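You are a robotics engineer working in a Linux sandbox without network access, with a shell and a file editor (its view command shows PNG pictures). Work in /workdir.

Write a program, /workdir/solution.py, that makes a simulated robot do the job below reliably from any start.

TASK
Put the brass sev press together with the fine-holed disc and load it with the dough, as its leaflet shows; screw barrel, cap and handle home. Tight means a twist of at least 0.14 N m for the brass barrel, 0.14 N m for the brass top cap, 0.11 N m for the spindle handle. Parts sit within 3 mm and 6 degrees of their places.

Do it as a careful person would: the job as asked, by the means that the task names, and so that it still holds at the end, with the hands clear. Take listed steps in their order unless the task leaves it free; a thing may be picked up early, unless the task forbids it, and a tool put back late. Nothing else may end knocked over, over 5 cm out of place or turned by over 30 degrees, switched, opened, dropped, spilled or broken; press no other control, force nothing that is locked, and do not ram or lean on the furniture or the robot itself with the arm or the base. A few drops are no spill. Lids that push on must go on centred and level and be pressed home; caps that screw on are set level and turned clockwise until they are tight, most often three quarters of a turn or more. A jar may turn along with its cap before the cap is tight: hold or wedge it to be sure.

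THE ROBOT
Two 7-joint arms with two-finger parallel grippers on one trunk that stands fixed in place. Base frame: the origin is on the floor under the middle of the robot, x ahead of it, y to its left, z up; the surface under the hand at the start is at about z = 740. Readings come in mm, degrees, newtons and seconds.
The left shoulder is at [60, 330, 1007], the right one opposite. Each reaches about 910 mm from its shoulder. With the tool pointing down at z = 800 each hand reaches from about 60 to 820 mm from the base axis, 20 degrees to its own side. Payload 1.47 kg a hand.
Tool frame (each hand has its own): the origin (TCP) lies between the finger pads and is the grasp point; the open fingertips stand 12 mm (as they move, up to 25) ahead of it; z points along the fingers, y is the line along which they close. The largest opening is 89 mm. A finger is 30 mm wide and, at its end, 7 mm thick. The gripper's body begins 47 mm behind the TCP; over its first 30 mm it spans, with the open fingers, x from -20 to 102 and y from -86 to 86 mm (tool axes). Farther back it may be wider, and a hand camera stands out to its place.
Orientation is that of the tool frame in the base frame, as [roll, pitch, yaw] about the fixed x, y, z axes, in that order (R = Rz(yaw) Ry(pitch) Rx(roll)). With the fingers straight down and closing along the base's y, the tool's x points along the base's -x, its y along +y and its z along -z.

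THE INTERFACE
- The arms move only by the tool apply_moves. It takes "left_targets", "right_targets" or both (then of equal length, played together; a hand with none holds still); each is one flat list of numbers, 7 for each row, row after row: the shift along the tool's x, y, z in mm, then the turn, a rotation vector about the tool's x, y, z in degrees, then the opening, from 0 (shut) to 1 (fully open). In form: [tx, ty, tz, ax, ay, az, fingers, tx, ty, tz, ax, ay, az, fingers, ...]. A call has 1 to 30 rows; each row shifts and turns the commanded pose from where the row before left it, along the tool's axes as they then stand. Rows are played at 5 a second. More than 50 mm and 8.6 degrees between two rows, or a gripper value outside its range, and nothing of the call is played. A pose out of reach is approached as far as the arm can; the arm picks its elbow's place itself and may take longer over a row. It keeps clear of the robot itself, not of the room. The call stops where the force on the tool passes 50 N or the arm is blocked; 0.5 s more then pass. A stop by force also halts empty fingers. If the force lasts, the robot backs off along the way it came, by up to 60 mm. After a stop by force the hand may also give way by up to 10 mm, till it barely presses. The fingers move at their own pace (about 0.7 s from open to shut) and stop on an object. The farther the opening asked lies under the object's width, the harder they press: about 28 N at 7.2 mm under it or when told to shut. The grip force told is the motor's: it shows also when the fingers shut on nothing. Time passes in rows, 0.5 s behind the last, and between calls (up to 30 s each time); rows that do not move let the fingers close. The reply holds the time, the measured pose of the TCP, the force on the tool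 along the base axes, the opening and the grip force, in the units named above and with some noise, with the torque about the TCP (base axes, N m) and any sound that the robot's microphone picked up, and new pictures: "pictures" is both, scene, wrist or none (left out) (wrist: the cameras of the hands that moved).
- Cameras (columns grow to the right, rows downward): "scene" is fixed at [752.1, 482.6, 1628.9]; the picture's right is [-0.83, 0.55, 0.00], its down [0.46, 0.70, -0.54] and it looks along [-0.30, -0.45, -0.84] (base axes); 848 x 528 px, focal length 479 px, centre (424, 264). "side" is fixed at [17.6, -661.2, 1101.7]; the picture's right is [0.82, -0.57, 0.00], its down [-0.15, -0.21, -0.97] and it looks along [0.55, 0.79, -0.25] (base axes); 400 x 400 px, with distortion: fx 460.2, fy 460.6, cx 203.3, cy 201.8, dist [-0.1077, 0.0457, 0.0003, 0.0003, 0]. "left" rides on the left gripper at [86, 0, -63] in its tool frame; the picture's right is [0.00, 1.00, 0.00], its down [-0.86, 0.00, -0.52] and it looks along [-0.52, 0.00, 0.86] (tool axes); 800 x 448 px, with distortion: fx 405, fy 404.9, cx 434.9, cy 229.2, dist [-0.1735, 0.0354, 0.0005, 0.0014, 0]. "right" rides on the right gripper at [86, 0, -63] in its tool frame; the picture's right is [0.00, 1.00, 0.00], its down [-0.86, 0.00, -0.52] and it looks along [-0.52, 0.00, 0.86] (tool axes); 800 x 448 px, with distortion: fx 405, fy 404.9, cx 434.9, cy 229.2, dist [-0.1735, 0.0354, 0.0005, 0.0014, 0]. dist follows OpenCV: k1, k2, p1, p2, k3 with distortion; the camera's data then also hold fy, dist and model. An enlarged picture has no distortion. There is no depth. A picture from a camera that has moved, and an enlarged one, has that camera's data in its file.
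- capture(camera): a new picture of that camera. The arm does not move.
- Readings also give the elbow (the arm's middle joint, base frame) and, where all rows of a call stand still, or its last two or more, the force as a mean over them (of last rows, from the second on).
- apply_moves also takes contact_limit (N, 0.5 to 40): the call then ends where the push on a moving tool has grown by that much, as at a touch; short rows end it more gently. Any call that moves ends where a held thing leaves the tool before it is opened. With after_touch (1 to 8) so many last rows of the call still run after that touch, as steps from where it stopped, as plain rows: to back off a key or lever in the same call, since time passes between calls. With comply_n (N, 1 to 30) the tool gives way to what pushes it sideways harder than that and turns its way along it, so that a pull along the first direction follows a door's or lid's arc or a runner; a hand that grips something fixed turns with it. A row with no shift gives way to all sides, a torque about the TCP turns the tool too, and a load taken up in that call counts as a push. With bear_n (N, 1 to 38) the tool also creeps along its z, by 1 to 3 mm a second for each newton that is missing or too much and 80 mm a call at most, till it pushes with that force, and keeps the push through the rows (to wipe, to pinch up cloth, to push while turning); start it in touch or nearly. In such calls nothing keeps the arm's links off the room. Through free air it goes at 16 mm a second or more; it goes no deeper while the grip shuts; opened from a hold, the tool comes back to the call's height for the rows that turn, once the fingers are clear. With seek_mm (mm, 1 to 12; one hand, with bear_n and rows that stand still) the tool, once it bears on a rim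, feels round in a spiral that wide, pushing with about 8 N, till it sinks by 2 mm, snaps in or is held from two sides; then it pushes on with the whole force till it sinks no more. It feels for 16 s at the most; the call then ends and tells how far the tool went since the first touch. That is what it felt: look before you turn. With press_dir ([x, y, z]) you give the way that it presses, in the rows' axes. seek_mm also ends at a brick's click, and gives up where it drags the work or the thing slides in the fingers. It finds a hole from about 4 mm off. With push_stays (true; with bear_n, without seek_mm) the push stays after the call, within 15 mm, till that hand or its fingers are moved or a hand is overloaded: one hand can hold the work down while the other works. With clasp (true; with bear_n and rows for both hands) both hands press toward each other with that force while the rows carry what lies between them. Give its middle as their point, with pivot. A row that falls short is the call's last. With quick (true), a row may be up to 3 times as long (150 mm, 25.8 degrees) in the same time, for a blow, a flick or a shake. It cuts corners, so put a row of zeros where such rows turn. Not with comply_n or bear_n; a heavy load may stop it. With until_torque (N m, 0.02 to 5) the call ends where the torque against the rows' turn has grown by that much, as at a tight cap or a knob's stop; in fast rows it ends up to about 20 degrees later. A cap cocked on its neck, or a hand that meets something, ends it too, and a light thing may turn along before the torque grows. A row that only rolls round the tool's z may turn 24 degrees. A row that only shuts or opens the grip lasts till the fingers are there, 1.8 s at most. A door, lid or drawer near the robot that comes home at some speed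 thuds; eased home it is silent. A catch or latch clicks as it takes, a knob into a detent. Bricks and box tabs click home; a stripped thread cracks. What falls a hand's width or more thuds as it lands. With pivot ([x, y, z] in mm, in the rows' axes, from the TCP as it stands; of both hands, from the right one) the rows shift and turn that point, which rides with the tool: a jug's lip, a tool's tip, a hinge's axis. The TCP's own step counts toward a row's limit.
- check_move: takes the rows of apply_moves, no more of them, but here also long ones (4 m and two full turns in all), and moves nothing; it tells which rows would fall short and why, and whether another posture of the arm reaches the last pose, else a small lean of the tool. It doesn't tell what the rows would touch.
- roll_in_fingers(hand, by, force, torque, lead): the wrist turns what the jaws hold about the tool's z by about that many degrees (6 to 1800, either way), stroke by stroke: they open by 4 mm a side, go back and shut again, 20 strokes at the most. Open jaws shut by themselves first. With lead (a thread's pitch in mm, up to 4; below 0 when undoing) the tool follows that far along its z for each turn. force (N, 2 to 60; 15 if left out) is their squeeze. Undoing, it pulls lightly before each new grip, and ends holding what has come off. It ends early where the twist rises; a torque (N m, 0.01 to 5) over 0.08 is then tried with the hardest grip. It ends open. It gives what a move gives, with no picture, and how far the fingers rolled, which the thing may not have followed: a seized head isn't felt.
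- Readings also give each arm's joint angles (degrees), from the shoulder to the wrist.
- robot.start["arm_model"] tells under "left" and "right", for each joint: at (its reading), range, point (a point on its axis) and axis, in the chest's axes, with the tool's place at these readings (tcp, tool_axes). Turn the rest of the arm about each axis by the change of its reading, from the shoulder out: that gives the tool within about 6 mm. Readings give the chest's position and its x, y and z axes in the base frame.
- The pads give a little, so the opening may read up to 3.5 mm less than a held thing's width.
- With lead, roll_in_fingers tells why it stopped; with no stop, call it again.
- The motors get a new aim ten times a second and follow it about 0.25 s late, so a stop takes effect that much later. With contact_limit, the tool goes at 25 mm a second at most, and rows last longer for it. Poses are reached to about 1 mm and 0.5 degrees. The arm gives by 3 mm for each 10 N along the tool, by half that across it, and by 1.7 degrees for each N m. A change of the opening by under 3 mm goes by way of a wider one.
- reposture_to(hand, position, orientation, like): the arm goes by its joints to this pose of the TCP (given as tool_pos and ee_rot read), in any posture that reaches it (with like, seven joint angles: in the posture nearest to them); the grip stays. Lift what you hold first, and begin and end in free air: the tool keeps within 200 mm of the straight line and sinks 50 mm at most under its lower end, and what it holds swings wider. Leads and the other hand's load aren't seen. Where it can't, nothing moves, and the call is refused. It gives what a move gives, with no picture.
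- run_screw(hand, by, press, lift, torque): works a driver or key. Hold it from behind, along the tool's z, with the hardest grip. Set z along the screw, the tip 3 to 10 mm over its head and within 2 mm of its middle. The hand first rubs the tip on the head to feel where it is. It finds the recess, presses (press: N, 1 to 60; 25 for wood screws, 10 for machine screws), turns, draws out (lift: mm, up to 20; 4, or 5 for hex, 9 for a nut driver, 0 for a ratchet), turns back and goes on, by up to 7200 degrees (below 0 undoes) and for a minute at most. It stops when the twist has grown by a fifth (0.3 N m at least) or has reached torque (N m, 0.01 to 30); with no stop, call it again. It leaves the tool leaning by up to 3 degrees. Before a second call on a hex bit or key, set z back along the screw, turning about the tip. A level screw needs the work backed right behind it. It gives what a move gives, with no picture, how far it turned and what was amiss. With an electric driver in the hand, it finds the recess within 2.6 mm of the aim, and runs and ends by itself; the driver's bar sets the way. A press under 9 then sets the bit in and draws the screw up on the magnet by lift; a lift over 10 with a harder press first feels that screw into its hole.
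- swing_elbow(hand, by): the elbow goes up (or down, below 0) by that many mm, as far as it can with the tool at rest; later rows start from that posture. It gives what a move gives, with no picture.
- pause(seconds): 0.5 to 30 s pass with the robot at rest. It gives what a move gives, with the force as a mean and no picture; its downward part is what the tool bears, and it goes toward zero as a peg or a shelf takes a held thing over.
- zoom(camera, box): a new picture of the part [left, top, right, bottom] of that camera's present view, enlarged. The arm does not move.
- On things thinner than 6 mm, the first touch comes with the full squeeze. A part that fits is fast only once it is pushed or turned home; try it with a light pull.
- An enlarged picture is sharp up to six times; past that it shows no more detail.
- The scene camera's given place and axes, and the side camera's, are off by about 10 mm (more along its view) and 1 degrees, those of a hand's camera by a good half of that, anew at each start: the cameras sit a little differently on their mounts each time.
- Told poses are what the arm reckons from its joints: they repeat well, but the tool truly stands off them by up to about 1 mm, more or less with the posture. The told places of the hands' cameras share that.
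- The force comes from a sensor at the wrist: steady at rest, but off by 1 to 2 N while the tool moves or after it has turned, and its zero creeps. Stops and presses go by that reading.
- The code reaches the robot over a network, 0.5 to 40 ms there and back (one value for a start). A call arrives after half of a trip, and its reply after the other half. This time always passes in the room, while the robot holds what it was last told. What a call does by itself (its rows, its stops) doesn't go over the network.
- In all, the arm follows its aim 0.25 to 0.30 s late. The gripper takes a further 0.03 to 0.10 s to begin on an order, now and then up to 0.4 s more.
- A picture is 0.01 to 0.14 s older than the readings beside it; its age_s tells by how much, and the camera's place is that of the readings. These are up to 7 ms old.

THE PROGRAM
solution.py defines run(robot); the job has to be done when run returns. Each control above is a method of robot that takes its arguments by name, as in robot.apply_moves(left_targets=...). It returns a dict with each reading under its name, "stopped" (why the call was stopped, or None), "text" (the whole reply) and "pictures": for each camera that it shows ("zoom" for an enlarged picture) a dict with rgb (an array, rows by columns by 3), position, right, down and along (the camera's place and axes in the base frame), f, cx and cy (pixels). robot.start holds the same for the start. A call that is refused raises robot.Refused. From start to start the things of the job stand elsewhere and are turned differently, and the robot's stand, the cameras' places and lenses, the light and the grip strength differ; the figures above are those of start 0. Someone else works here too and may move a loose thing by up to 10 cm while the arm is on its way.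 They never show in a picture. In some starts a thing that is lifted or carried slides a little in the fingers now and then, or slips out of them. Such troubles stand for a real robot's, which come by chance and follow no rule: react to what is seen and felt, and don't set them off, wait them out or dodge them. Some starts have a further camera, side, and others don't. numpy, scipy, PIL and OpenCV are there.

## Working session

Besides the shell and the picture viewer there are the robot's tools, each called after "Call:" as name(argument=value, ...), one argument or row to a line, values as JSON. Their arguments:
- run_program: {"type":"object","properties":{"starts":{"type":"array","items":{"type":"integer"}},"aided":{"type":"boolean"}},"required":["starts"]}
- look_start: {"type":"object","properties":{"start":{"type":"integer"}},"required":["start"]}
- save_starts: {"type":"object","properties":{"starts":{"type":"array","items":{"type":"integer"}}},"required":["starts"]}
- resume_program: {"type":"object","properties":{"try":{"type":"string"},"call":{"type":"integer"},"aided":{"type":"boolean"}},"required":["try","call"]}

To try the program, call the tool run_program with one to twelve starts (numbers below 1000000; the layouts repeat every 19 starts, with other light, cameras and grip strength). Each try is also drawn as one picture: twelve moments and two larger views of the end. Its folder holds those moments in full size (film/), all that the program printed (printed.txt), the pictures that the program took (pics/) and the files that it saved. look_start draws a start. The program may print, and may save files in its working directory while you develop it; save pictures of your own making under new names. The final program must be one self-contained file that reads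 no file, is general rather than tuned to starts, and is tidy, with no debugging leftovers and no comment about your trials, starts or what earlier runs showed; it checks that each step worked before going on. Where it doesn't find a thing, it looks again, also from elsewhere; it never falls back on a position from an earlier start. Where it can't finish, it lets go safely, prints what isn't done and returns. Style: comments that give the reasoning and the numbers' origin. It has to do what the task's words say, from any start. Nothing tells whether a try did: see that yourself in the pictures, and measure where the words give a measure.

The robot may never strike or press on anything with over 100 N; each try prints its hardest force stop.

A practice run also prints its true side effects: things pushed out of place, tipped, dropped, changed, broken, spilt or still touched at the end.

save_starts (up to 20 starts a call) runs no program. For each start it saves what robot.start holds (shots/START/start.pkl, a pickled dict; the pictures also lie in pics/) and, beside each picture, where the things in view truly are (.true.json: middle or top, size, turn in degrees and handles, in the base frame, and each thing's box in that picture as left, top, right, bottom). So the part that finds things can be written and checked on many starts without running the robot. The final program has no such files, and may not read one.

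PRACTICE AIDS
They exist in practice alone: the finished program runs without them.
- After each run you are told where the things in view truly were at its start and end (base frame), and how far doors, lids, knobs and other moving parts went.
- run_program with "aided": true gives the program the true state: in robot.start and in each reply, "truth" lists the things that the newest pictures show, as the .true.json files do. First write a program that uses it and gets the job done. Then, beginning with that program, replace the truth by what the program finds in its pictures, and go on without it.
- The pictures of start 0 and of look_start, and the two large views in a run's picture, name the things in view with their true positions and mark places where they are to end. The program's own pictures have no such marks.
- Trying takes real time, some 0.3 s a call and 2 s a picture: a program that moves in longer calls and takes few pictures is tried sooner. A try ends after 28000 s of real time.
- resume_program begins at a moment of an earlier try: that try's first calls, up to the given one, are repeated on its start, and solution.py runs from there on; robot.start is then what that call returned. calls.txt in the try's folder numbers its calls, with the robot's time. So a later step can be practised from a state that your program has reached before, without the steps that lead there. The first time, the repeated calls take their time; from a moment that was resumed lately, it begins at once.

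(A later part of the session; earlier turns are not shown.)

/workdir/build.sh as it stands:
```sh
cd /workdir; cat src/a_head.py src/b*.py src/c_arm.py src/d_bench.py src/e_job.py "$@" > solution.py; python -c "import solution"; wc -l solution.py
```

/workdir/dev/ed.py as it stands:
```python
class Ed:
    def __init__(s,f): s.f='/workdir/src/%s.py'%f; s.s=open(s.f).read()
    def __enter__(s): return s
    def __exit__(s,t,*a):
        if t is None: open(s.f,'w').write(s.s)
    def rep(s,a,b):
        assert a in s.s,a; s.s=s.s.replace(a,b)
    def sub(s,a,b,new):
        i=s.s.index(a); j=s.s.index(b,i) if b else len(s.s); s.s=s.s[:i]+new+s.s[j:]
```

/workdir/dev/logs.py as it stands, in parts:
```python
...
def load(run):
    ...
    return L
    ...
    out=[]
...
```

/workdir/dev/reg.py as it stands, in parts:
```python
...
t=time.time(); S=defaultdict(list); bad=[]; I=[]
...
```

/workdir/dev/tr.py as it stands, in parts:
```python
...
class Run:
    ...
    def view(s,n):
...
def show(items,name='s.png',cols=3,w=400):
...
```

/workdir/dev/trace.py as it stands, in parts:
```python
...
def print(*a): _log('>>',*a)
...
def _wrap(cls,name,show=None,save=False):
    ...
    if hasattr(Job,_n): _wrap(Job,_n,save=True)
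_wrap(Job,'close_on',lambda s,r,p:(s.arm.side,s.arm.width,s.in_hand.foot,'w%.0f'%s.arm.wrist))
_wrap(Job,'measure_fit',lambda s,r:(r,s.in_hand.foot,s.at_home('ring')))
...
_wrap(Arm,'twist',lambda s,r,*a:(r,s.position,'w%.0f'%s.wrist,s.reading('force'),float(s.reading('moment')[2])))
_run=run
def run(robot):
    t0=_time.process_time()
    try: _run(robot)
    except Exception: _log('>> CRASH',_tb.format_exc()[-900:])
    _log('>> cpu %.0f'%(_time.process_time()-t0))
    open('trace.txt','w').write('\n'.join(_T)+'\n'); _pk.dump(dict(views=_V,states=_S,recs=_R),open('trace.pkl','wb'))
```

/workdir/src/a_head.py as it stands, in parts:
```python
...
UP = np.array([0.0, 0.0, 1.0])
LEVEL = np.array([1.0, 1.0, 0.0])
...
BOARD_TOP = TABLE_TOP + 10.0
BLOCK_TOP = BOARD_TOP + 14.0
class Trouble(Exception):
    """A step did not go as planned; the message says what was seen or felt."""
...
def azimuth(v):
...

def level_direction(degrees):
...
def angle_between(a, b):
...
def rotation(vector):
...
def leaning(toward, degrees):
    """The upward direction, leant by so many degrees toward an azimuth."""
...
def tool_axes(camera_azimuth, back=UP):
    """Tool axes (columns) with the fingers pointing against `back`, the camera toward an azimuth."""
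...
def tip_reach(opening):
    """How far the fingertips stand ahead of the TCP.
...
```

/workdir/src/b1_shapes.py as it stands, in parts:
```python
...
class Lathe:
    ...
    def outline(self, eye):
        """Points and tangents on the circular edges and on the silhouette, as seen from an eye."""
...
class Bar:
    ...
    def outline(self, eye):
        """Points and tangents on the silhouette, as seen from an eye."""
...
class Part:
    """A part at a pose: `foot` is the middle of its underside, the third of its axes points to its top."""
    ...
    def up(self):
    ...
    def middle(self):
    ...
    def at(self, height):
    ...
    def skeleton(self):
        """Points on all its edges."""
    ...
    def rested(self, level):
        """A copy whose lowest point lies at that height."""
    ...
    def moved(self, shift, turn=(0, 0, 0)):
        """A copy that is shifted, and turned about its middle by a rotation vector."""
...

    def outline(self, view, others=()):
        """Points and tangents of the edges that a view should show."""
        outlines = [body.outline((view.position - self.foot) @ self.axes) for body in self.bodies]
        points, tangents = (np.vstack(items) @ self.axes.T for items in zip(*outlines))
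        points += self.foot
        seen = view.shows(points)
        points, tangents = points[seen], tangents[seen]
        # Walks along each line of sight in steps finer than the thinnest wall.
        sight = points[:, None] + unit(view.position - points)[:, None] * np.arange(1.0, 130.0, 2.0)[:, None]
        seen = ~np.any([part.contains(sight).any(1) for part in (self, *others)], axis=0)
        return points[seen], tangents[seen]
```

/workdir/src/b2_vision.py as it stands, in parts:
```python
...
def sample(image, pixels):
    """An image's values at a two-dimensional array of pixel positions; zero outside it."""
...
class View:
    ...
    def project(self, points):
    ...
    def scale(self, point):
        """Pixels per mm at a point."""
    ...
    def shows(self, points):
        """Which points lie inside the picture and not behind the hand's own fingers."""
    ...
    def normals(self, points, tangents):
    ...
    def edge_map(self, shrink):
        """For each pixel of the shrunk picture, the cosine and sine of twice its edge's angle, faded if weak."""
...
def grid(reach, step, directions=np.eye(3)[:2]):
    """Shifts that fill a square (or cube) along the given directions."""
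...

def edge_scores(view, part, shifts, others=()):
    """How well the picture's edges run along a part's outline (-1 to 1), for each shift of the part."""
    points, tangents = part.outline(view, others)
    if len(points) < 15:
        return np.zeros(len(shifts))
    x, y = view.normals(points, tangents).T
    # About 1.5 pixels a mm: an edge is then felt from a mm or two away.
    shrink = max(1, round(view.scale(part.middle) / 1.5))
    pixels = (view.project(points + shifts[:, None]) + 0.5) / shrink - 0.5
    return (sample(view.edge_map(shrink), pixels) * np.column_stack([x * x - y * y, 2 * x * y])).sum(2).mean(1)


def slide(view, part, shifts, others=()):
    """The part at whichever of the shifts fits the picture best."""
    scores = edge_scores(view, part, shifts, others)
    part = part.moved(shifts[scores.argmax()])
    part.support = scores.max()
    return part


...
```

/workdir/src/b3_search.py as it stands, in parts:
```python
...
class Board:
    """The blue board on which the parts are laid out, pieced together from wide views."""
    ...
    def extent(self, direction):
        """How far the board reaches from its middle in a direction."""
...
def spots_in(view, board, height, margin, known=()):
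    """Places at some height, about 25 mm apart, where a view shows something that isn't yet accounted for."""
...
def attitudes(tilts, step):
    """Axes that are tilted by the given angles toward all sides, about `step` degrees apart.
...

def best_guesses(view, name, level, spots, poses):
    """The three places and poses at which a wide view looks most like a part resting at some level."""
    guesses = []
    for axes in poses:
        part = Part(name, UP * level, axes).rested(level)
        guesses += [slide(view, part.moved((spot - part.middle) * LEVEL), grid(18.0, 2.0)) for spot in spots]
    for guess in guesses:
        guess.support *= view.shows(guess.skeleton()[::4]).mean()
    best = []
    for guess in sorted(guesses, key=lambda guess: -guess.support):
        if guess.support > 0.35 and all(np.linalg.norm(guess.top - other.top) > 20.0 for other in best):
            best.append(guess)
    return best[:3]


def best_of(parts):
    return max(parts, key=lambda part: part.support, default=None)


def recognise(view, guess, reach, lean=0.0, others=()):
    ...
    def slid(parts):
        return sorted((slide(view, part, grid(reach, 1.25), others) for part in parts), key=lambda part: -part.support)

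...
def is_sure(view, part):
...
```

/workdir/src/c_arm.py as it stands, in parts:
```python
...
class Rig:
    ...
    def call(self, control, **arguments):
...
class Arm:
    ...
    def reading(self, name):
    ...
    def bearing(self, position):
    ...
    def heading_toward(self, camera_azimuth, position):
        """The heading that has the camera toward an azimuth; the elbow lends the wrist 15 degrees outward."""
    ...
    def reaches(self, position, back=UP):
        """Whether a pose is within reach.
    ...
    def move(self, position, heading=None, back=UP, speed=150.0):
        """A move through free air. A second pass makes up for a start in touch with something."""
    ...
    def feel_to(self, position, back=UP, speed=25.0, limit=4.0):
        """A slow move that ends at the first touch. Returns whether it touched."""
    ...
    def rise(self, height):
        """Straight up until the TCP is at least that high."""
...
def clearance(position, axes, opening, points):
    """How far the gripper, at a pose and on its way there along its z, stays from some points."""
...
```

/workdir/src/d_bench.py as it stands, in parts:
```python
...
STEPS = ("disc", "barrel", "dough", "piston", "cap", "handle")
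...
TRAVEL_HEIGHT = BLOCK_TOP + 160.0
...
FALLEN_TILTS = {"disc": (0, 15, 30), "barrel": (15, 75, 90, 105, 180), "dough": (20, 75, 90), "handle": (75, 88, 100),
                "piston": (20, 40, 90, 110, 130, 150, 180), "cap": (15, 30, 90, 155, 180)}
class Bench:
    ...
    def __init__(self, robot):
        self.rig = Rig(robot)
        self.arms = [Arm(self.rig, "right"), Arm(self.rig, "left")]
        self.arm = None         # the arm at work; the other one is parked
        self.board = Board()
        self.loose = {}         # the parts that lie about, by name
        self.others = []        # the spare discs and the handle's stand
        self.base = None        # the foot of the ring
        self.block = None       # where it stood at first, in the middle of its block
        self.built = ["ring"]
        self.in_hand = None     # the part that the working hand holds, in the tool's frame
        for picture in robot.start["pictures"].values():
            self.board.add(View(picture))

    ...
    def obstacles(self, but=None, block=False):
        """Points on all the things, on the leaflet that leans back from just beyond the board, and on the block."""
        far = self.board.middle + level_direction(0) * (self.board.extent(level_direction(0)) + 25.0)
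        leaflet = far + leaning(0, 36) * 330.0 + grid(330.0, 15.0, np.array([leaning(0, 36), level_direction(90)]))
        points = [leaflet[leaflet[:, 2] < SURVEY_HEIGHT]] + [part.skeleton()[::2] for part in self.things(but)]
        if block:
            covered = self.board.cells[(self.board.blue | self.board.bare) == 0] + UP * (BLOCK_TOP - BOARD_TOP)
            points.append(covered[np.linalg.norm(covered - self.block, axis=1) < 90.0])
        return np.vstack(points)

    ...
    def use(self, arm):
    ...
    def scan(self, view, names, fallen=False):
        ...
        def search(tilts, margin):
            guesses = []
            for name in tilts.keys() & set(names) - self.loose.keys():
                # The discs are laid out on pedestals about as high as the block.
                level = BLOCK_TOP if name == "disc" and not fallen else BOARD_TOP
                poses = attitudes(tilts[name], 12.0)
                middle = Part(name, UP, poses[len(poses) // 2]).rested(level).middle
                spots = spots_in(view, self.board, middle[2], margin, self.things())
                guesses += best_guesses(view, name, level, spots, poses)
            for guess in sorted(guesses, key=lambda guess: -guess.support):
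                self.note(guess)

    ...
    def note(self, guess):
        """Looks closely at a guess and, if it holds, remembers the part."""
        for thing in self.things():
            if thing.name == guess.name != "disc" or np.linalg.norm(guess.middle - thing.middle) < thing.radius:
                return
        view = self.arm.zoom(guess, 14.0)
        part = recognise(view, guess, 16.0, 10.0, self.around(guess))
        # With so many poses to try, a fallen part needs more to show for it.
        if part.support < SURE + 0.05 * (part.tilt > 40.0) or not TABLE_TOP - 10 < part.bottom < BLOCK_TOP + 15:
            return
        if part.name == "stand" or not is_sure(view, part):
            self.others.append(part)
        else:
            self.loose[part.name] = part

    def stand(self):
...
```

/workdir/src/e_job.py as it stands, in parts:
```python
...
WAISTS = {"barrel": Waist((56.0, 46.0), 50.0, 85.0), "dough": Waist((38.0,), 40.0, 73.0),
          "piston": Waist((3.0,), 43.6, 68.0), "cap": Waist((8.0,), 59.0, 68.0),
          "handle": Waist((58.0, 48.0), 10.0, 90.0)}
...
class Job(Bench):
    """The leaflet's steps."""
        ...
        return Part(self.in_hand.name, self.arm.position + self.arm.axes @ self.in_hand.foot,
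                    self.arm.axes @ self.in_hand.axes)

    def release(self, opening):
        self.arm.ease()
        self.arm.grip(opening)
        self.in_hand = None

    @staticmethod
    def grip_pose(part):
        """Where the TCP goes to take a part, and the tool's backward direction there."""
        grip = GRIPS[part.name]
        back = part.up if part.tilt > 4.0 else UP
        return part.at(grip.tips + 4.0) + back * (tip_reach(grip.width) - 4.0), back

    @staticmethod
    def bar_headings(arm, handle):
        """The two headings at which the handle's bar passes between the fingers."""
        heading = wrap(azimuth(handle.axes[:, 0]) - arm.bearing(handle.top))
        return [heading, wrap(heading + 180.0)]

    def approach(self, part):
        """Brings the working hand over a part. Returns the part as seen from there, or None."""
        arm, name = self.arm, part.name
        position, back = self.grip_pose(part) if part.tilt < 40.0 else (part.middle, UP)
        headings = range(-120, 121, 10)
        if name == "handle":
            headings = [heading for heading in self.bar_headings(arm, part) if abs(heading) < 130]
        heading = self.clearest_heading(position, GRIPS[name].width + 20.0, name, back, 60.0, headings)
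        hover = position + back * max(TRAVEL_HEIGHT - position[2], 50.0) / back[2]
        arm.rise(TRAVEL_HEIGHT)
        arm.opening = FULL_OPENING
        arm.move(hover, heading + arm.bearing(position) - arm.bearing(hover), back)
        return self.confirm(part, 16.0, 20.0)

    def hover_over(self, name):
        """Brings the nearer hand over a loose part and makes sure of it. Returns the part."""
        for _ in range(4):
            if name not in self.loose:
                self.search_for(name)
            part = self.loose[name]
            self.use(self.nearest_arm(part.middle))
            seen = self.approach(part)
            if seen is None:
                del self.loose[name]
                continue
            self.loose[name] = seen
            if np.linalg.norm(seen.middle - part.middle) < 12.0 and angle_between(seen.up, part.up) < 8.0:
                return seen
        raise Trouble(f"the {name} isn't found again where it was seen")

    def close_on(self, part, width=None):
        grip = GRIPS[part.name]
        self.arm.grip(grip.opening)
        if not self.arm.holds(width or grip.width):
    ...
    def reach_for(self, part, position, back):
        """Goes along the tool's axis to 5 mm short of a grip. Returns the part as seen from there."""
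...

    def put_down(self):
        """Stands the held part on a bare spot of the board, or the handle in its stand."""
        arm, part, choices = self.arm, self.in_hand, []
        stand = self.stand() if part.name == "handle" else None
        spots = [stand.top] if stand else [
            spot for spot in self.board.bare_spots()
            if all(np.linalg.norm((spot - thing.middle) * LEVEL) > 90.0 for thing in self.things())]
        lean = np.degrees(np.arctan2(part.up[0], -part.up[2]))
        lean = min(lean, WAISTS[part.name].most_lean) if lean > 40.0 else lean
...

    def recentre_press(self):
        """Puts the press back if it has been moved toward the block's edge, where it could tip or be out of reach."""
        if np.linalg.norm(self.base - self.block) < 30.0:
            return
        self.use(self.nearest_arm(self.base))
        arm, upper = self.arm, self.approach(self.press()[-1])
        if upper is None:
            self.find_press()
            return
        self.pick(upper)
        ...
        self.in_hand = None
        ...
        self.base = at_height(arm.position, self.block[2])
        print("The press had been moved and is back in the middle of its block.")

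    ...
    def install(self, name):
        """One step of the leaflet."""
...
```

```bash
cd /workdir && tail -8 runs/022_start3/trace.txt | cut -c1-150; awk '$1>=124 && $1<=140' runs/022_start8/trace.txt | cut -c1-130;  awk '$1>=209' runs/022_start8/trace.txt | cut -c1-130; cd dev; python -c "
from tr import *
r=Run('022_start3'); print([n for n in r.V if 150<n<170 or n>262]); 
show([('022_start3',155),('022_start3',max(r.V)),('022_start8',224)],cols=3,w=500)
im=cv2.imread('../runs/022_start3/film.png'); im2=cv2.imread('../runs/022_start8/film.png'); s=cv2.imread('../my/s.png')
cv2.imwrite('../my/s.png',np.vstack([s,cv2.resize(np.hstack([im[600:,:640],im2[600:,:640]]),(1500,469))]))
"
```

```text
    self.close_on(part, waist.width)
    ~~~~~~~~~~~~~^^^^^^^^^^^^^^^^^^^
  File "solution.py", line 1658, in w
    if show: _log(name,*show(self,r,*a))
                        ~~~~^^^^^^^^^^^
TypeError: <lambda>() takes 3 positional arguments but 4 were given

271 795s >> cpu 773
124 171s >> Trouble with the barrel: test drop.
128 175s   rec barrel[465.6,96.9,764.6] t18 s0.26 e[133.7,-54.5,12.2]
128 175s   rec barrel[475.6,97.6,798.7] t0 s0.17 e[129.5,-57.4,48.6]
128 175s inspect None
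128 175s -- search_for barrel
130 175s   rec barrel[345.6,155.7,750.3] t0 s0.78 e[-0.5,0.8,0.2]
132 180s   rec barrel[346.8,155.0,750.2] t0 s0.86 e[0.6,0.1,0.1]
136 186s   rec barrel[346.1,154.9,751.2] t0 s0.92 e[-0.0,-0.0,1.1]
140 190s close_on left 49.70 [0.7,0.5,106.1] w25
140 190s -- bring_to_press
209 301s >> Trouble with the dough: test drop.
214 306s   rec dough[473.3,106.9,773.8] t8 s0.56 e[103.1,61.1,23.5]
214 306s   rec dough[470.5,107.6,782.8] t3 s0.65 e[103.0,61.5,32.7]
214 306s   rec dough[467.5,108.1,800.3] t2 s0.59 e[101.6,61.9,50.3]
214 306s   rec dough[468.4,105.9,814.4] t3 s0.60 e[101.7,60.0,64.4]
214 306s   rec dough[467.9,106.3,822.7] t2 s0.65 e[101.9,60.2,72.7]
214 306s   rec dough[472.8,101.4,838.2] t7 s0.75 e[103.6,56.3,88.0]
214 306s   rec dough[476.9,101.5,844.1] t12 s0.86 e[105.7,57.7,93.4]
214 306s   rec dough[468.6,104.4,844.0] t3 s0.90 e[102.2,59.0,93.9]
214 306s   rec dough[468.8,104.4,844.0] t3 s0.91 e[102.3,59.0,93.9]
214 306s   rec dough[477.8,98.3,844.7] t15 s0.79 e[105.9,56.3,93.7]
214 306s inspect None
214 306s -- search_for dough
216 306s   rec dough[365.2,46.0,749.1] t0 s0.85 e[-0.9,-0.9,-0.9]
220 328s   rec dough[365.4,46.4,749.6] t0 s0.92 e[-0.6,-0.5,-0.4]
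224 335s   rec dough[373.8,39.3,745.8] t5 s0.11 e[39.1,38.6,-4.4]
224 335s >> Trouble with the dough: the dough is no longer between the fingers.
229 340s   rec dough[483.3,90.2,781.0] t7 s0.31 e[149.6,93.9,30.8]
229 340s   rec dough[477.6,97.1,810.9] t3 s0.58 e[148.2,97.5,60.8]
229 340s   rec dough[478.0,94.9,816.9] t1 s0.55 e[147.1,95.6,66.9]
229 340s   rec dough[464.8,94.9,833.6] t10 s0.73 e[138.7,96.9,83.2]
229 340s   rec dough[475.1,96.1,846.1] t5 s0.91 e[146.9,96.8,95.9]
229 340s   rec dough[472.2,100.8,838.0] t7 s0.75 e[143.3,98.5,87.7]
229 340s   rec dough[475.0,96.3,846.0] t5 s0.92 e[146.8,96.9,95.8]
229 340s   rec dough[475.2,96.6,846.0] t5 s0.91 e[146.9,97.1,95.8]
229 340s   rec dough[474.6,96.3,845.6] t6 s0.92 e[146.6,97.0,95.4]
229 340s   rec dough[475.1,96.7,846.0] t5 s0.91 e[146.9,97.1,95.8]
229 340s inspect None
231 349s   rec dough[347.1,38.6,736.1] t8 s0.19 e[11.7,39.2,-14.2]
231 349s -- search_for dough
233 349s   rec dough[330.6,-0.9,750.1] t0 s0.87 e[-0.4,0.2,0.1]
237 364s   rec dough[331.4,-1.0,749.5] t0 s0.88 e[0.3,0.1,-0.5]
241 371s   rec dough[331.3,-0.8,750.4] t0 s0.84 e[0.2,0.2,0.4]
244 374s close_on right 38.30 [1.0,-0.1,72.9] w43
244 374s -- bring_to_press
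247 378s   rec dough[469.4,100.1,882.6] t2 s0.79 e[-0.4,0.1,0.6]
247 378s measure_fit True [3.2,-0.2,72.9] ring[469.4,97.6,764.2] t0 s0.00 e[0.4,-0.4,0.2]
253 389s lower_into True [470.0,96.9,894.6] 47.34
256 392s >> Trouble with the dough: the right hand fell short of [470.  97. 939.].
259 394s >> Stopped: the right hand fell short of [472.  95. 948.].
262 397s >> Stopped: the right hand fell short of [474.  93. 964.].
262 397s >> Not done: dough, piston, cap, handle.
262 397s >> cpu 52
[151, 152, 155, 163, 164, 165, 166, 167, 264, 269]
```

View /workdir/my/s.png

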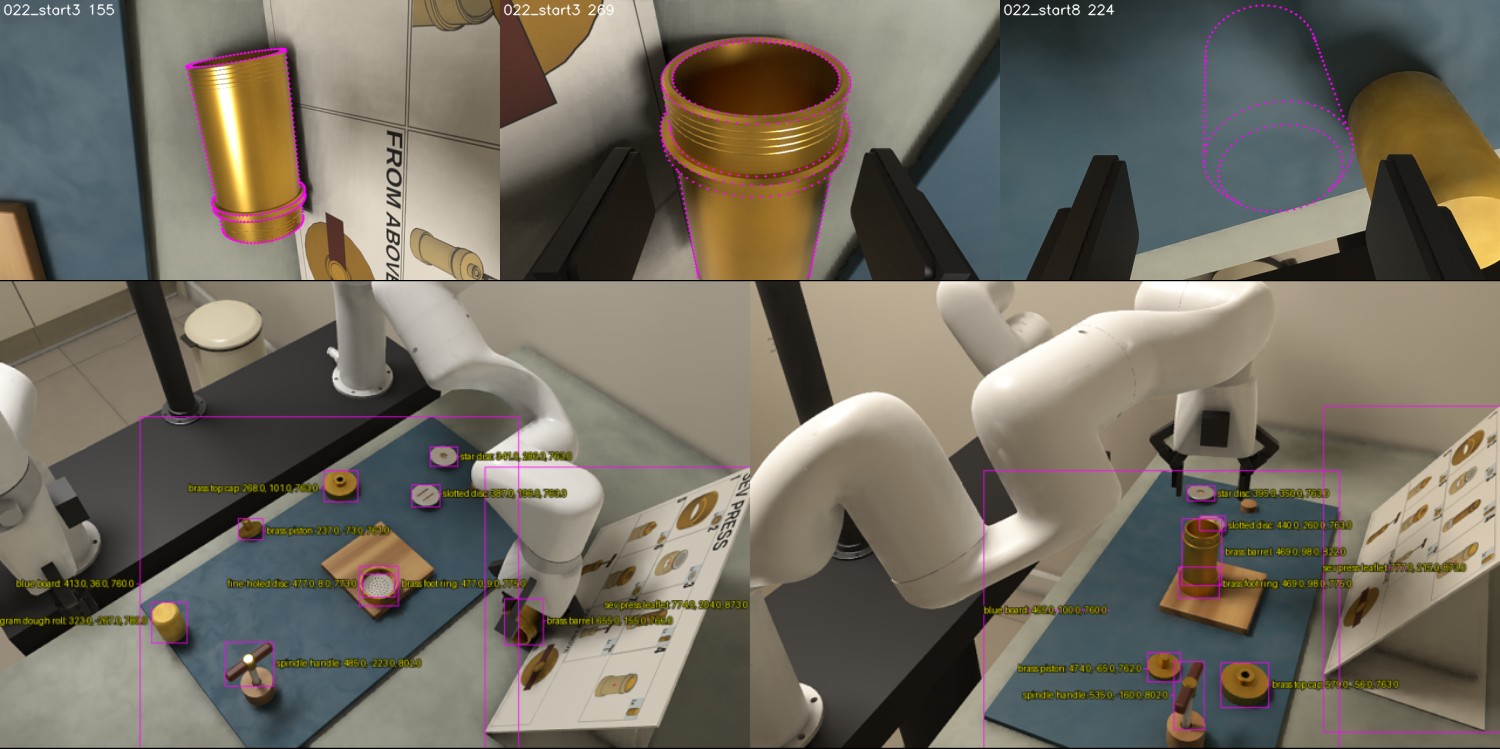

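```bash
cd /workdir/dev && python - <<'E'
from ed import *
with Ed('b2_vision') as e:
    e.sub("def edge_scores","def slide",'''def edge_scores(view, part, shifts, others=(), stride=1):
    """How well the picture's edges run along a part's outline (-1 to 1), for each small shift of the part."""
    points, tangents = part.outline(view, others, stride)
    if len(points) < 15:
        return np.zeros(len(shifts))
    x, y = view.normals(points, tangents).T
    # About 1.5 pixels a mm: an edge is then felt from a mm or two away.
    shrink = max(1, round(view.scale(part.middle) / 1.5))
    pixels, *moved = np.float32((view.project(points + np.eye(4, 3, -1)[:, None]) + 0.5) / shrink - 0.5)
    pixels = pixels + np.tensordot(np.float32(shifts), moved - pixels, 1)
    edges = sample(view.edge_map(shrink), pixels).reshape(len(shifts), -1)
    return edges @ np.float32(np.column_stack([x * x - y * y, 2 * x * y])).ravel() / len(points)


''')
    e.rep("def slide(view, part, shifts, others=()):","def slide(view, part, shifts, others=(), stride=1):")
    e.rep("scores = edge_scores(view, part, shifts, others)","scores = edge_scores(view, part, shifts, others, stride)")
with Ed('b1_shapes') as e:
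    e.rep('''    def outline(self, view, others=()):
        """Points and tangents of the edges that a view should show."""''','''    def outline(self, view, others=(), stride=1):
        """Points and tangents of the edges that a view should show; with a stride, only some of them."""''')
    e.rep("(np.vstack(items) @ self.axes.T for","(np.vstack(items)[::stride] @ self.axes.T for")
with Ed('b3_search') as e:
    e.sub("    guesses = []\n    for axes in poses:","def best_of",'''    guesses, shifts = [], grid(18.0, 2.0)
    for axes in poses:
        part = Part(name, UP * level, axes).rested(level)
        stride = 1 if len(poses) == 1 else 1 + len(part.skeleton()) // 150
        guesses += [slide(view, part.moved((spot - part.middle) * LEVEL), shifts, (), stride) for spot in spots]
    guesses = [slide(view, guess, grid(3.0, 1.0)) for guess in ranked(guesses)[:100]]
    for guess in guesses:
        guess.support *= view.shows(guess.skeleton()[::4]).mean()
    best = []
    for guess in ranked(guesses):
        if guess.support > 0.35 and all(np.linalg.norm(guess.top - other.top) > 20.0 for other in best):
            best.append(guess)
    return best[:3]


''')
    e.rep("def best_guesses(",'''def ranked(parts):
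    return sorted(parts, key=lambda part: -part.support)


def best_of(parts):
    return max(parts, key=lambda part: part.support, default=None)


def best_guesses(''')
    e.rep('''    return best[:3]


def best_of(parts):
    return max(parts, key=lambda part: part.support, default=None)
''','''    return best[:3]
''')
    e.rep("return sorted((slide(view, part, grid(reach, 1.25), others) for part in parts), key=lambda part: -part.support)","return ranked(slide(view, part, grid(reach, 1.25), others) for part in parts)")
with Ed('d_bench') as e:
    e.rep("for guess in sorted(guesses, key=lambda guess: -guess.support):","for guess in ranked(guesses):")
    e.rep('''        if part.name == "stand" or not is_sure(view, part):
            self.others.append(part)
        else:
            self.loose[part.name] = part
''','''        if part.name != "stand" and is_sure(view, part):
            self.loose[part.name] = part
        elif abs(part.bottom - (BOARD_TOP if part.name == "stand" else BLOCK_TOP)) < 8.0:
            self.others.append(part)
''')
    e.rep("# where it stood at first, in the middle of its block","# where it stood at first, on its block")
    e.rep("""        far = self.board.middle + level_direction(0) * (self.board.extent(level_direction(0)) + 25.0)
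""","""        far = self.board.middle + level_direction(0) * (self.board.extent(level_direction(0)) + 25.0)
        if but in self.loose:
            far[0] = max(far[0], self.loose[but].middle[0] + 20.0)
""")
    e.rep("self.block, axis=1) < 90.0","self.block, axis=1) < 120.0")
with Ed('e_job') as e:
    e.sub("    @staticmethod\n    def waist_pose","    def put_down",'''    @staticmethod
    def waist_position(part, place, back):
        """Where the TCP goes to take a fallen part."""
        waist, width = part.at(place), WAISTS[part.name].width
        # The tips go 7 mm past the widest place if their corners, when open, still clear the ground.
        corner = np.abs(tool_axes(azimuth(part.up), back)[2]) @ [7.0, width / 2 + 12.0, 0.0]
        return waist + back * (tip_reach(width) - min(7.0, (waist[2] - part.bottom - 1.0 - corner) / back[2]))

    def pick_fallen(self, part):
        """Takes a fallen part across its waist, with the camera and the hand's lean toward its top."""
        waist, points, choices = WAISTS[part.name], self.obstacles(part.name, block=True), []
        opening = waist.width + 15.0
        # The dough is the same either way up.
        ends = [part, part.moved(0, part.axes[:, 0] * 180.0)] if part.name == "dough" else [part]
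        # What rolls may end against the leaflet, but can also be taken from one side.
        rolls = (0.0, -14.0, 14.0, -27.0, 27.0) if part.name in ("barrel", "dough") else (0.0,)
        for arm, end, place, lean, roll in product(self.arms, ends, waist.places, (0.0, 8.0, 16.0, 26.0), rolls):
            top = azimuth(end.up)
            back = rotation(level_direction(top) * roll) @ leaning(top, lean)
            position = self.waist_position(end, place, back)
            heading = arm.heading_toward(top, position)
            if arm.reaches(position + back * 150.0, back):
                room = min(clearance(position, tool_axes(top, back), opening, points), 12.0)
                shortfall = max(end.tilt - lean - waist.most_lean, 0.0)
                merit = room - shortfall / 2 - (abs(lean - 16.0) + abs(roll)) / 8 - (heading / 90.0) ** 2
                choices.append((merit, arm, end, place, back, heading))
        if not choices:
            raise Trouble(f"the {part.name} lies out of reach")
        _, arm, part, place, back, heading = max(choices, key=lambda choice: choice[0])
        position = self.waist_position(part, place, back)
        hover = position + back * (TRAVEL_HEIGHT - position[2]) / back[2]
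        self.use(arm)
        arm.opening = opening
        arm.move(hover, heading + arm.bearing(position) - arm.bearing(hover), back)
        part = self.reach_for(part, position, back)
        arm.feel_to(self.waist_position(part, place, back), back, speed=10.0)
        self.close_on(part, waist.width)

''')
    e.rep('''        """Puts the press back if it has been moved toward the block's edge, where it could tip or be out of reach."""
        if np.linalg.norm(self.base - self.block) < 30.0:
            return
''','''        """Puts the press back if it has been moved to where a hand can't hold the handle over it."""
        if np.linalg.norm(self.base - self.block) < 20.0 or all(arm.reaches(self.base + UP * 245) for arm in self.arms):
            return
''')
    e.rep('''is back in the middle of its block.''','''is back where it stood.''')
    e.rep("recentre_press","restore_press")
s=open('trace.py').read()
s=s.replace("lambda s,r,p:(s.arm.side,s.arm.width,s.in_hand.foot,'w%.0f'%s.arm.wrist)","lambda s,r,*p:(s.arm.side,s.arm.width,s.in_hand.foot,'w%.0f'%s.arm.wrist)")
s=s.replace("_run=run\n","_wrap(Arm,'move',lambda s,r,*a:(s.side[0],s.position.round(),'lean%.0f h%.0f'%(angle_between(s.back,UP),s.heading),'elbow%.0f'%s.reading('elbow')[2],str(s.reading('joint angles').round().astype(int).tolist())))\n_run=run\n")
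s=s.replace("_pk.dump(dict(views=_V,","_pk.dump(dict(start={k:({c:dict(p,rgb=p['rgb'].shape) for c,p in v.items()} if k=='pictures' else v) for k,v in robot.start.items()},views=_V,")
open('trace.py','w').write(s)
E
cat > mkresume.py <<'E'
# python dev/mkresume.py RUN CALL -> dev/resume.py (restores the Job's knowledge at that call)
import sys,pickle,base64,zlib,glob,re
run,n=sys.argv[1],int(sys.argv[2]); d=glob.glob('/workdir/runs/'+run)[0]; t=pickle.load(open(d+'/trace.pkl','rb'))
start=t.get('start')
if start is None:
    start=pickle.load(open('/workdir/shots/%s/start.pkl'%re.search(r'start(\d+)',d)[1],'rb')); start['pictures']={c:dict(p,rgb=p['rgb'].shape) for c,p in start['pictures'].items()}
k=max(k for k in t['states'] if k<=n); print('state of call',k)
blob=base64.b64encode(zlib.compress(pickle.dumps((start,t['states'][k],n)))).decode()
open('/workdir/dev/resume.py','w').write('''

# ---- development only: resume ----
import base64 as _b64, zlib as _zl
_start,_st,_N[0]=_pk.loads(_zl.decompress(_b64.b64decode("%s")))
class _Proxy:
    def __init__(s,r):
        s._r=r; s.start={**_start,**r.start,'pictures':{c:dict(p,rgb=np.zeros(p['rgb'],np.uint8)) for c,p in _start['pictures'].items()}}
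    def __getattr__(s,k): return getattr(s._r,k)
def _restore(j):
    _J[0]=j; j.arm=j.arms[_st['arm']]; j.rig.call('pause',seconds=0.5)
    j.loose={k:Part(k,*v) for k,v in _st['loose'].items()}; j.others=[Part(*o) for o in _st['others']]
    j.base,j.block,j.built=_st['base'],_st.get('block',_st['base']),_st['built']
    for a,m in zip(j.arms,_st['mounts']): a.mount=m
    j.board.middle,j.board.sides,j.board.half_size=_st['board']; j.board.blue,j.board.bare=_st['blue'],_st['bare']
    j.arm.opening=_st['opening']; j.in_hand=_st['in_hand'] and Part(*_st['in_hand'])
def _go(j):
    for name in STEPS:
        if name not in j.built:
            j.install(name)
            if name==_LAST: break
_LAST=%r
def _build(j): _restore(j); _go(j)
Job.build=_build
_run2=run
def run(robot): _run2(_Proxy(robot))
'''%(blob,sys.argv[3] if len(sys.argv)>3 else 'handle'))
E
cat > t9.py <<'E'
from tr import *
import time
r=Run('022_start3'); st=r.t['states'][144]; b=Board(); b.middle,b.sides,b.half_size=st['board']
known=[Part(k,*v) for k,v in st['loose'].items()]+[Part(*o) for o in st['others']]
for n in r.V:
  if 144<n<156 and 'dist' in r.V[n][0]['pic']:
    v=r.view(n); t=time.time(); sp=spots_in(v,b,775,150,known); G=best_guesses(v,'barrel',750,sp,attitudes(FALLEN_TILTS['barrel'],12))
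    print(n,len(sp),'%.1fs'%(time.time()-t),[(g.middle.round(),round(g.tilt),round(float(g.support),2)) for g in G])
E
python t9.py; python reg.py 020_start2 020_start6
cat > x2.py <<'E'

def _go(j):
    arm=j.arm
    def st(t): print(t,arm.reading('elbow'),arm.reading('joint angles'),arm.position)
    st('start'); arm.rise(930); arm.move(arm.position,60); st('up')
    for by in (100,300,300):
        r=j.rig.call('swing_elbow',hand=arm.side,by=by); st(r['text'][:120])
E
cd ..; python dev/mkresume.py 022_start8 214; sh build.sh dev/trace.py dev/resume.py dev/x2.py
```

```text
145 38 5.3s [(array([480., -20., 786.]), 75, 0.43), (array([479.,   1., 797.]), 180, 0.4), (array([476.,  38., 786.]), 105, 0.4)]
150 58 8.5s [(array([647., 148., 778.]), 90, 0.65), (array([477.,  40., 786.]), 75, 0.54), (array([639., 139., 786.]), 75, 0.5)]
{'ring': '21/21', 'disc': '30/30', 'cap': '30/30', 'barrel': '30/30', 'dough': '21/21', 'piston': '24/24', 'handle': '30/30'} 0.36s each

state of call 214
1707 solution.py
```

Call:
resume_program(
  try="022_start8",
  call=214,
  aided=true,
)

```text
start 8: the program ran to its end; ended at 321 s after 9 calls; force stops 0; side effects: none; picture: runs/023_start8/film.png
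truly, at the start (base frame, mm): brass foot ring middle [472.0, 95.0, 775.0], turned 142.0 degrees; fine-holed disc middle [485.0, 350.0, 763.0], turned -90.0 degrees; gram dough roll middle [348.0, -153.0, 780.0], turned -141.0 degrees; brass piston middle [474.0, -65.0, 762.0], turned 125.0 degrees; brass barrel middle [605.0, 228.0, 797.0], turned 99.0 degrees; brass top cap middle [579.0, -56.0, 763.0], turned -19.0 degrees; spindle handle middle [535.0, -160.0, 802.0], turned -90.0 degrees; slotted disc middle [440.0, 260.0, 763.0], turned -90.0 degrees; blue board middle [465.0, 100.0, 760.0], turned -90.0 degrees; star disc middle [395.0, 350.0, 763.0], turned -90.0 degrees; saffron napkin middle [533.0, -412.0, 760.0], its own corners [[623.0, -338.0, 741.0], [514.0, -367.0, 741.0], [464.0, -400.0, 741.0], [583.0, -479.0, 744.0]], 23% lying open; sev press leaflet middle [777.0, 215.0, 873.0], turned -93.0 degrees
truly, at the end (base frame, mm): brass foot ring middle [469.0, 98.0, 775.0], turned 145.0 degrees; fine-holed disc middle [469.0, 98.0, 773.0], turned -104.0 degrees; gram dough roll middle [366.0, 47.0, 780.0], turned -119.0 degrees; brass piston middle [474.0, -65.0, 762.0], turned 125.0 degrees; brass barrel middle [469.0, 98.0, 822.0], turned 79.0 degrees; brass top cap middle [579.0, -56.0, 763.0], turned -19.0 degrees; spindle handle middle [535.0, -160.0, 802.0], turned -90.0 degrees; star disc middle [395.0, 350.0, 763.0], turned -90.0 degrees; slotted disc middle [440.0, 260.0, 763.0], turned -90.0 degrees; saffron napkin middle [533.0, -412.0, 760.0], its own corners [[623.0, -338.0, 741.0], [514.0, -367.0, 741.0], [464.0, -400.0, 741.0], [583.0, -479.0, 744.0]], 23% lying open
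```

```bash
cd /workdir; ls -d runs/02[3-9]*; cat runs/023*/trace.txt | cut -c1-250
```

```text
runs/023_start8
215 308s >> start [135.9,-184.9,1256.1] [73.9,24.8,-38.2,94.5,16.5,66.3,-70.2] [481.3,54.8,940.3]
216 308s move r [481.0,55.0,940.0] lean0 h60 elbow1256 [74, 25, -38, 94, 16, 66, -71]
216 308s >> up [135.9,-184.9,1256.1] [73.8,24.7,-38.1,94.5,16.5,66.3,-70.7] [481.3,54.8,940.2]
217 310s >> clock: 309.6
left_tool_pos: [360.4, 431.5, 1030.9]
left_ee_rot: [-179.9, -0.1, 108.8]
left_force: [0.2, -0.2, -0.3]
left [150.0,-203.0,1261.0] [62.6,22.0,-24.0,94.8,9.8,65.1,-66.3] [481.2,54.9,940.3]
218 310s >> clock: 310.5
left_tool_pos: [360.5, 431.5, 1030.9]
left_ee_rot: [-179.9, -0.1, 108.8]
left_force: [0.1, -0.2, -0.1]
left [150.0,-203.0,1261.0] [62.7,22.0,-24.1,94.8,9.8,65.1,-66.4] [481.3,54.8,940.3]
219 311s >> clock: 311.3
left_tool_pos: [360.5, 431.5, 1030.9]
left_ee_rot: [-179.9, -0.1, 108.8]
left_force: [0.2, -0.3, -0.1]
left [150.0,-203.0,1261.0] [62.7,22.0,-24.1,94.8,9.8,65.1,-66.4] [481.3,54.8,940.3]
221 313s move r [481.0,55.0,970.0] lean0 h60 elbow1264 [62, 21, -24, 92, 9, 70, -66]
223 321s move r [360.0,-309.0,1030.0] lean0 h-90 elbow1267 [32, -38, -21, 138, -13, 79, 103]
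223 321s >> Not done: dough, piston, cap, handle.
223 321s >> cpu 0
```

```bash
cd /workdir; sed -i "s/^_wrap(Arm,'move',/for _n in('move','feel_to'): _wrap(Arm,_n,/" dev/trace.py; python dev/mkresume.py 022_start8 214 dough; sh build.sh dev/trace.py dev/resume.py
```

```text
state of call 214
1700 solution.py
```

Call:
resume_program(
  try="022_start8",
  call=214,
  aided=true,
)

```text
start 8: the program ran to its end; ended at 726 s after 299 calls; force stops 0; side effects: none; picture: runs/024_start8/film.png
truly, at the start (base frame, mm): brass foot ring middle [472.0, 95.0, 775.0], turned 142.0 degrees; fine-holed disc middle [485.0, 350.0, 763.0], turned -90.0 degrees; gram dough roll middle [348.0, -153.0, 780.0], turned -141.0 degrees; brass piston middle [474.0, -65.0, 762.0], turned 125.0 degrees; brass barrel middle [605.0, 228.0, 797.0], turned 99.0 degrees; brass top cap middle [579.0, -56.0, 763.0], turned -19.0 degrees; spindle handle middle [535.0, -160.0, 802.0], turned -90.0 degrees; slotted disc middle [440.0, 260.0, 763.0], turned -90.0 degrees; blue board middle [465.0, 100.0, 760.0], turned -90.0 degrees; star disc middle [395.0, 350.0, 763.0], turned -90.0 degrees; saffron napkin middle [533.0, -412.0, 760.0], its own corners [[623.0, -338.0, 741.0], [514.0, -367.0, 741.0], [464.0, -400.0, 741.0], [583.0, -479.0, 744.0]], 23% lying open; sev press leaflet middle [777.0, 215.0, 873.0], turned -93.0 degrees
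truly, at the end (base frame, mm): brass foot ring middle [469.0, 98.0, 775.0], turned 145.0 degrees; gram dough roll middle [366.0, 47.0, 780.0], turned -119.0 degrees; brass piston middle [474.0, -65.0, 762.0], turned 125.0 degrees; brass barrel middle [469.0, 98.0, 822.0], turned 79.0 degrees; brass top cap middle [579.0, -56.0, 763.0], turned -19.0 degrees; spindle handle middle [535.0, -160.0, 802.0], turned -90.0 degrees; star disc middle [395.0, 350.0, 763.0], turned -90.0 degrees; slotted disc middle [440.0, 260.0, 763.0], turned -90.0 degrees; saffron napkin middle [533.0, -412.0, 760.0], its own corners [[623.0, -338.0, 741.0], [514.0, -367.0, 741.0], [464.0, -400.0, 741.0], [583.0, -479.0, 744.0]], 23% lying open
```

```bash
cd /workdir; grep -v ' rec ' runs/024*/trace.txt | cut -c1-150
```

```text
215 308s -- install dough
215 308s -- search_for dough
222 320s move r [467.0,12.0,1030.0] lean0 h-120 elbow1260 [101, 28, -76, 93, 27, 81, 101]
225 324s move r [360.0,-309.0,1029.0] lean0 h-90 elbow1253 [142, 43, -149, 137, 21, 82, 68]
226 329s move l [362.0,49.0,923.0] lean0 h20 elbow1304 [34, -8, 9, 133, 2, 55, 19]
227 329s -- search_for dough
233 338s move l [467.0,193.0,1030.0] lean0 h108 elbow1305 [13, -9, 5, 116, 1, 73, 108]
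239 348s move l [467.0,410.0,1030.0] lean0 h79 elbow1304 [5, -13, -14, 120, -3, 73, 82]
245 356s move l [360.0,431.0,1030.0] lean0 h90 elbow1280 [-3, -33, -13, 136, -7, 76, 97]
246 359s move r [468.0,12.0,1029.0] lean0 h-120 elbow1263 [99, 26, -73, 92, 25, 81, 103]
249 363s move r [361.0,-309.0,1030.0] lean0 h-90 elbow1256 [144, 42, -151, 137, 20, 81, 69]
251 369s move l [363.0,49.0,925.0] lean0 h20 elbow1304 [42, -8, 1, 133, 0, 55, 20]
252 369s -- search_for dough
258 377s move l [468.0,192.0,1029.0] lean0 h108 elbow1305 [21, -9, -2, 116, 0, 73, 109]
261 383s move l [365.0,48.0,924.0] lean0 h20 elbow1304 [42, -7, 0, 132, 0, 55, 20]
262 383s -- search_for dough
268 390s move l [468.0,194.0,1030.0] lean0 h109 elbow1305 [22, -10, -3, 117, 0, 72, 109]
271 396s move l [364.0,47.0,924.0] lean0 h20 elbow1304 [39, -7, 4, 132, 1, 55, 19]
272 396s >> Trouble with the dough: the dough isn't found again where it was seen.
274 398s move l [363.0,47.0,954.0] lean0 h20 elbow1305 [43, -9, 0, 129, 0, 60, 20]
275 400s move l [425.0,105.0,938.0] lean0 h20 elbow1304 [37, -6, -6, 128, -1, 58, 20]
276 400s inspect None
276 400s -- search_for dough
282 409s move l [467.0,193.0,1030.0] lean0 h109 elbow1305 [23, -10, -4, 117, -1, 73, 109]
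285 415s move l [365.0,47.0,924.0] lean0 h20 elbow1304 [40, -7, 2, 132, 0, 55, 20]
286 415s -- search_for dough
292 423s move l [468.0,192.0,1030.0] lean0 h108 elbow1305 [24, -10, -5, 117, -1, 73, 109]
295 428s move l [366.0,49.0,923.0] lean0 h20 elbow1304 [41, -7, 2, 132, 0, 55, 20]
296 428s -- search_for dough
302 436s move l [467.0,193.0,1030.0] lean0 h109 elbow1305 [24, -10, -6, 117, -1, 72, 109]
305 442s move l [365.0,47.0,924.0] lean0 h20 elbow1304 [41, -7, 2, 132, 0, 55, 20]
306 442s -- search_for dough
312 450s move l [467.0,194.0,1030.0] lean0 h109 elbow1305 [24, -10, -5, 117, -1, 73, 110]
318 460s move l [468.0,410.0,1029.0] lean0 h79 elbow1303 [15, -13, -23, 119, -5, 73, 83]
324 467s move l [359.0,431.0,1030.0] lean0 h90 elbow1276 [7, -34, -20, 136, -11, 77, 102]
326 471s move r [468.0,12.0,1030.0] lean0 h-120 elbow1269 [97, 23, -70, 93, 22, 80, 105]
329 475s move r [361.0,-309.0,1030.0] lean0 h-90 elbow1253 [142, 43, -150, 137, 20, 82, 68]
330 480s move l [363.0,47.0,924.0] lean0 h20 elbow1304 [52, -8, -9, 133, -2, 55, 21]
331 480s >> Trouble with the dough: the dough isn't found again where it was seen.
333 482s move l [363.0,48.0,954.0] lean0 h20 elbow1305 [52, -10, -9, 130, -2, 60, 22]
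334 483s move l [426.0,105.0,939.0] lean0 h20 elbow1304 [46, -6, -14, 128, -1, 57, 21]
335 483s inspect None
335 483s -- search_for dough
341 492s move l [467.0,192.0,1030.0] lean0 h109 elbow1304 [36, -10, -15, 116, -3, 73, 112]
344 498s move l [365.0,48.0,924.0] lean0 h20 elbow1304 [51, -8, -8, 132, -1, 55, 21]
345 498s -- search_for dough
351 506s move l [469.0,192.0,1030.0] lean0 h109 elbow1304 [34, -10, -15, 117, -2, 73, 110]
354 512s move l [365.0,49.0,924.0] lean0 h20 elbow1304 [50, -8, -7, 133, -1, 55, 21]
355 512s -- search_for dough
361 519s move l [468.0,192.0,1030.0] lean0 h109 elbow1304 [33, -9, -14, 116, -2, 73, 111]
364 525s move l [365.0,47.0,924.0] lean0 h20 elbow1304 [54, -7, -10, 132, -2, 55, 22]
365 525s -- search_for dough
371 533s move l [468.0,193.0,1030.0] lean1 h108 elbow1304 [32, -10, -12, 117, -2, 72, 110]
374 539s move l [365.0,49.0,924.0] lean0 h20 elbow1304 [52, -7, -9, 132, -1, 55, 21]
375 539s >> Trouble with the dough: the dough isn't found again where it was seen.
377 541s move l [365.0,49.0,953.0] lean0 h20 elbow1305 [51, -9, -8, 129, -1, 60, 21]
378 542s move l [425.0,106.0,939.0] lean0 h20 elbow1304 [45, -6, -14, 129, -2, 57, 21]
379 542s inspect None
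379 542s -- search_for dough
385 551s move l [467.0,191.0,1031.0] lean0 h109 elbow1304 [36, -10, -16, 117, -3, 73, 111]
388 557s move l [366.0,48.0,923.0] lean0 h20 elbow1304 [52, -7, -8, 132, -2, 55, 22]
389 557s -- search_for dough
395 566s move l [468.0,192.0,1029.0] lean0 h108 elbow1304 [35, -10, -15, 117, -2, 72, 110]
398 572s move l [366.0,48.0,924.0] lean0 h20 elbow1304 [54, -7, -11, 132, -2, 55, 22]
399 572s -- search_for dough
405 579s move l [469.0,193.0,1030.0] lean0 h108 elbow1304 [33, -10, -13, 117, -2, 73, 110]
408 585s move l [365.0,49.0,924.0] lean0 h20 elbow1304 [53, -7, -10, 132, -2, 55, 21]
409 585s -- search_for dough
415 593s move l [467.0,193.0,1029.0] lean0 h109 elbow1304 [35, -10, -16, 117, -2, 73, 111]
418 599s move l [366.0,48.0,924.0] lean0 h20 elbow1304 [51, -7, -8, 132, -1, 55, 21]
419 599s >> Trouble with the dough: the dough isn't found again where it was seen.
421 601s move l [366.0,48.0,954.0] lean0 h20 elbow1304 [57, -10, -14, 129, -3, 60, 22]
422 602s move l [425.0,106.0,938.0] lean0 h20 elbow1304 [51, -6, -19, 129, -2, 57, 22]
423 602s inspect None
423 602s -- search_for dough
429 610s move l [467.0,192.0,1031.0] lean0 h109 elbow1304 [36, -10, -16, 116, -3, 73, 111]
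432 616s move l [366.0,48.0,924.0] lean0 h20 elbow1304 [56, -7, -12, 132, -2, 55, 22]
433 616s -- search_for dough
439 623s move l [467.0,193.0,1030.0] lean0 h109 elbow1304 [38, -10, -18, 117, -3, 72, 111]
442 629s move l [365.0,47.0,924.0] lean0 h20 elbow1304 [54, -7, -10, 132, -2, 55, 21]
443 629s -- search_for dough
449 637s move l [467.0,193.0,1029.0] lean0 h109 elbow1304 [36, -10, -16, 117, -3, 73, 111]
452 643s move l [365.0,47.0,924.0] lean0 h20 elbow1304 [56, -7, -12, 132, -2, 55, 22]
453 643s -- search_for dough
459 651s move l [468.0,194.0,1030.0] lean0 h108 elbow1304 [37, -10, -18, 117, -3, 72, 111]
462 657s move l [365.0,49.0,923.0] lean1 h20 elbow1304 [53, -7, -10, 132, -2, 55, 22]
463 657s >> Trouble with the dough: the dough isn't found again where it was seen.
465 659s move l [365.0,48.0,954.0] lean0 h20 elbow1305 [53, -9, -9, 129, -2, 60, 22]
466 660s move l [426.0,105.0,938.0] lean0 h20 elbow1304 [47, -6, -15, 128, -1, 58, 21]
467 660s inspect None
467 660s -- search_for dough
473 668s move l [466.0,192.0,1030.0] lean0 h109 elbow1304 [37, -10, -17, 117, -3, 73, 111]
476 673s move l [366.0,48.0,923.0] lean0 h20 elbow1304 [56, -7, -13, 132, -2, 55, 22]
477 673s -- search_for dough
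483 682s move l [468.0,193.0,1031.0] lean0 h109 elbow1304 [38, -10, -18, 117, -3, 73, 111]
486 688s move l [365.0,47.0,924.0] lean0 h20 elbow1304 [54, -7, -11, 132, -2, 55, 22]
487 688s -- search_for dough
493 695s move l [468.0,192.0,1030.0] lean0 h109 elbow1304 [37, -10, -17, 117, -3, 73, 111]
496 701s move l [364.0,46.0,924.0] lean0 h20 elbow1304 [56, -7, -13, 132, -2, 55, 22]
497 701s -- search_for dough
503 710s move l [468.0,194.0,1029.0] lean0 h109 elbow1304 [38, -10, -18, 117, -3, 73, 111]
506 716s move l [365.0,49.0,924.0] lean0 h20 elbow1304 [57, -8, -14, 132, -2, 55, 22]
507 716s >> Trouble with the dough: the dough isn't found again where it was seen.
509 718s move l [365.0,48.0,955.0] lean0 h20 elbow1304 [57, -10, -13, 129, -3, 60, 22]
509 718s >> Stopped: the dough could not be put in.
511 720s move l [365.0,48.0,984.0] lean0 h20 elbow1304 [56, -11, -13, 126, -3, 65, 22]
513 726s move l [359.0,431.0,1030.0] lean0 h90 elbow1273 [11, -36, -23, 136, -14, 78, 104]
513 726s >> Not done: dough, piston, cap, handle.
513 726s >> cpu 138
```

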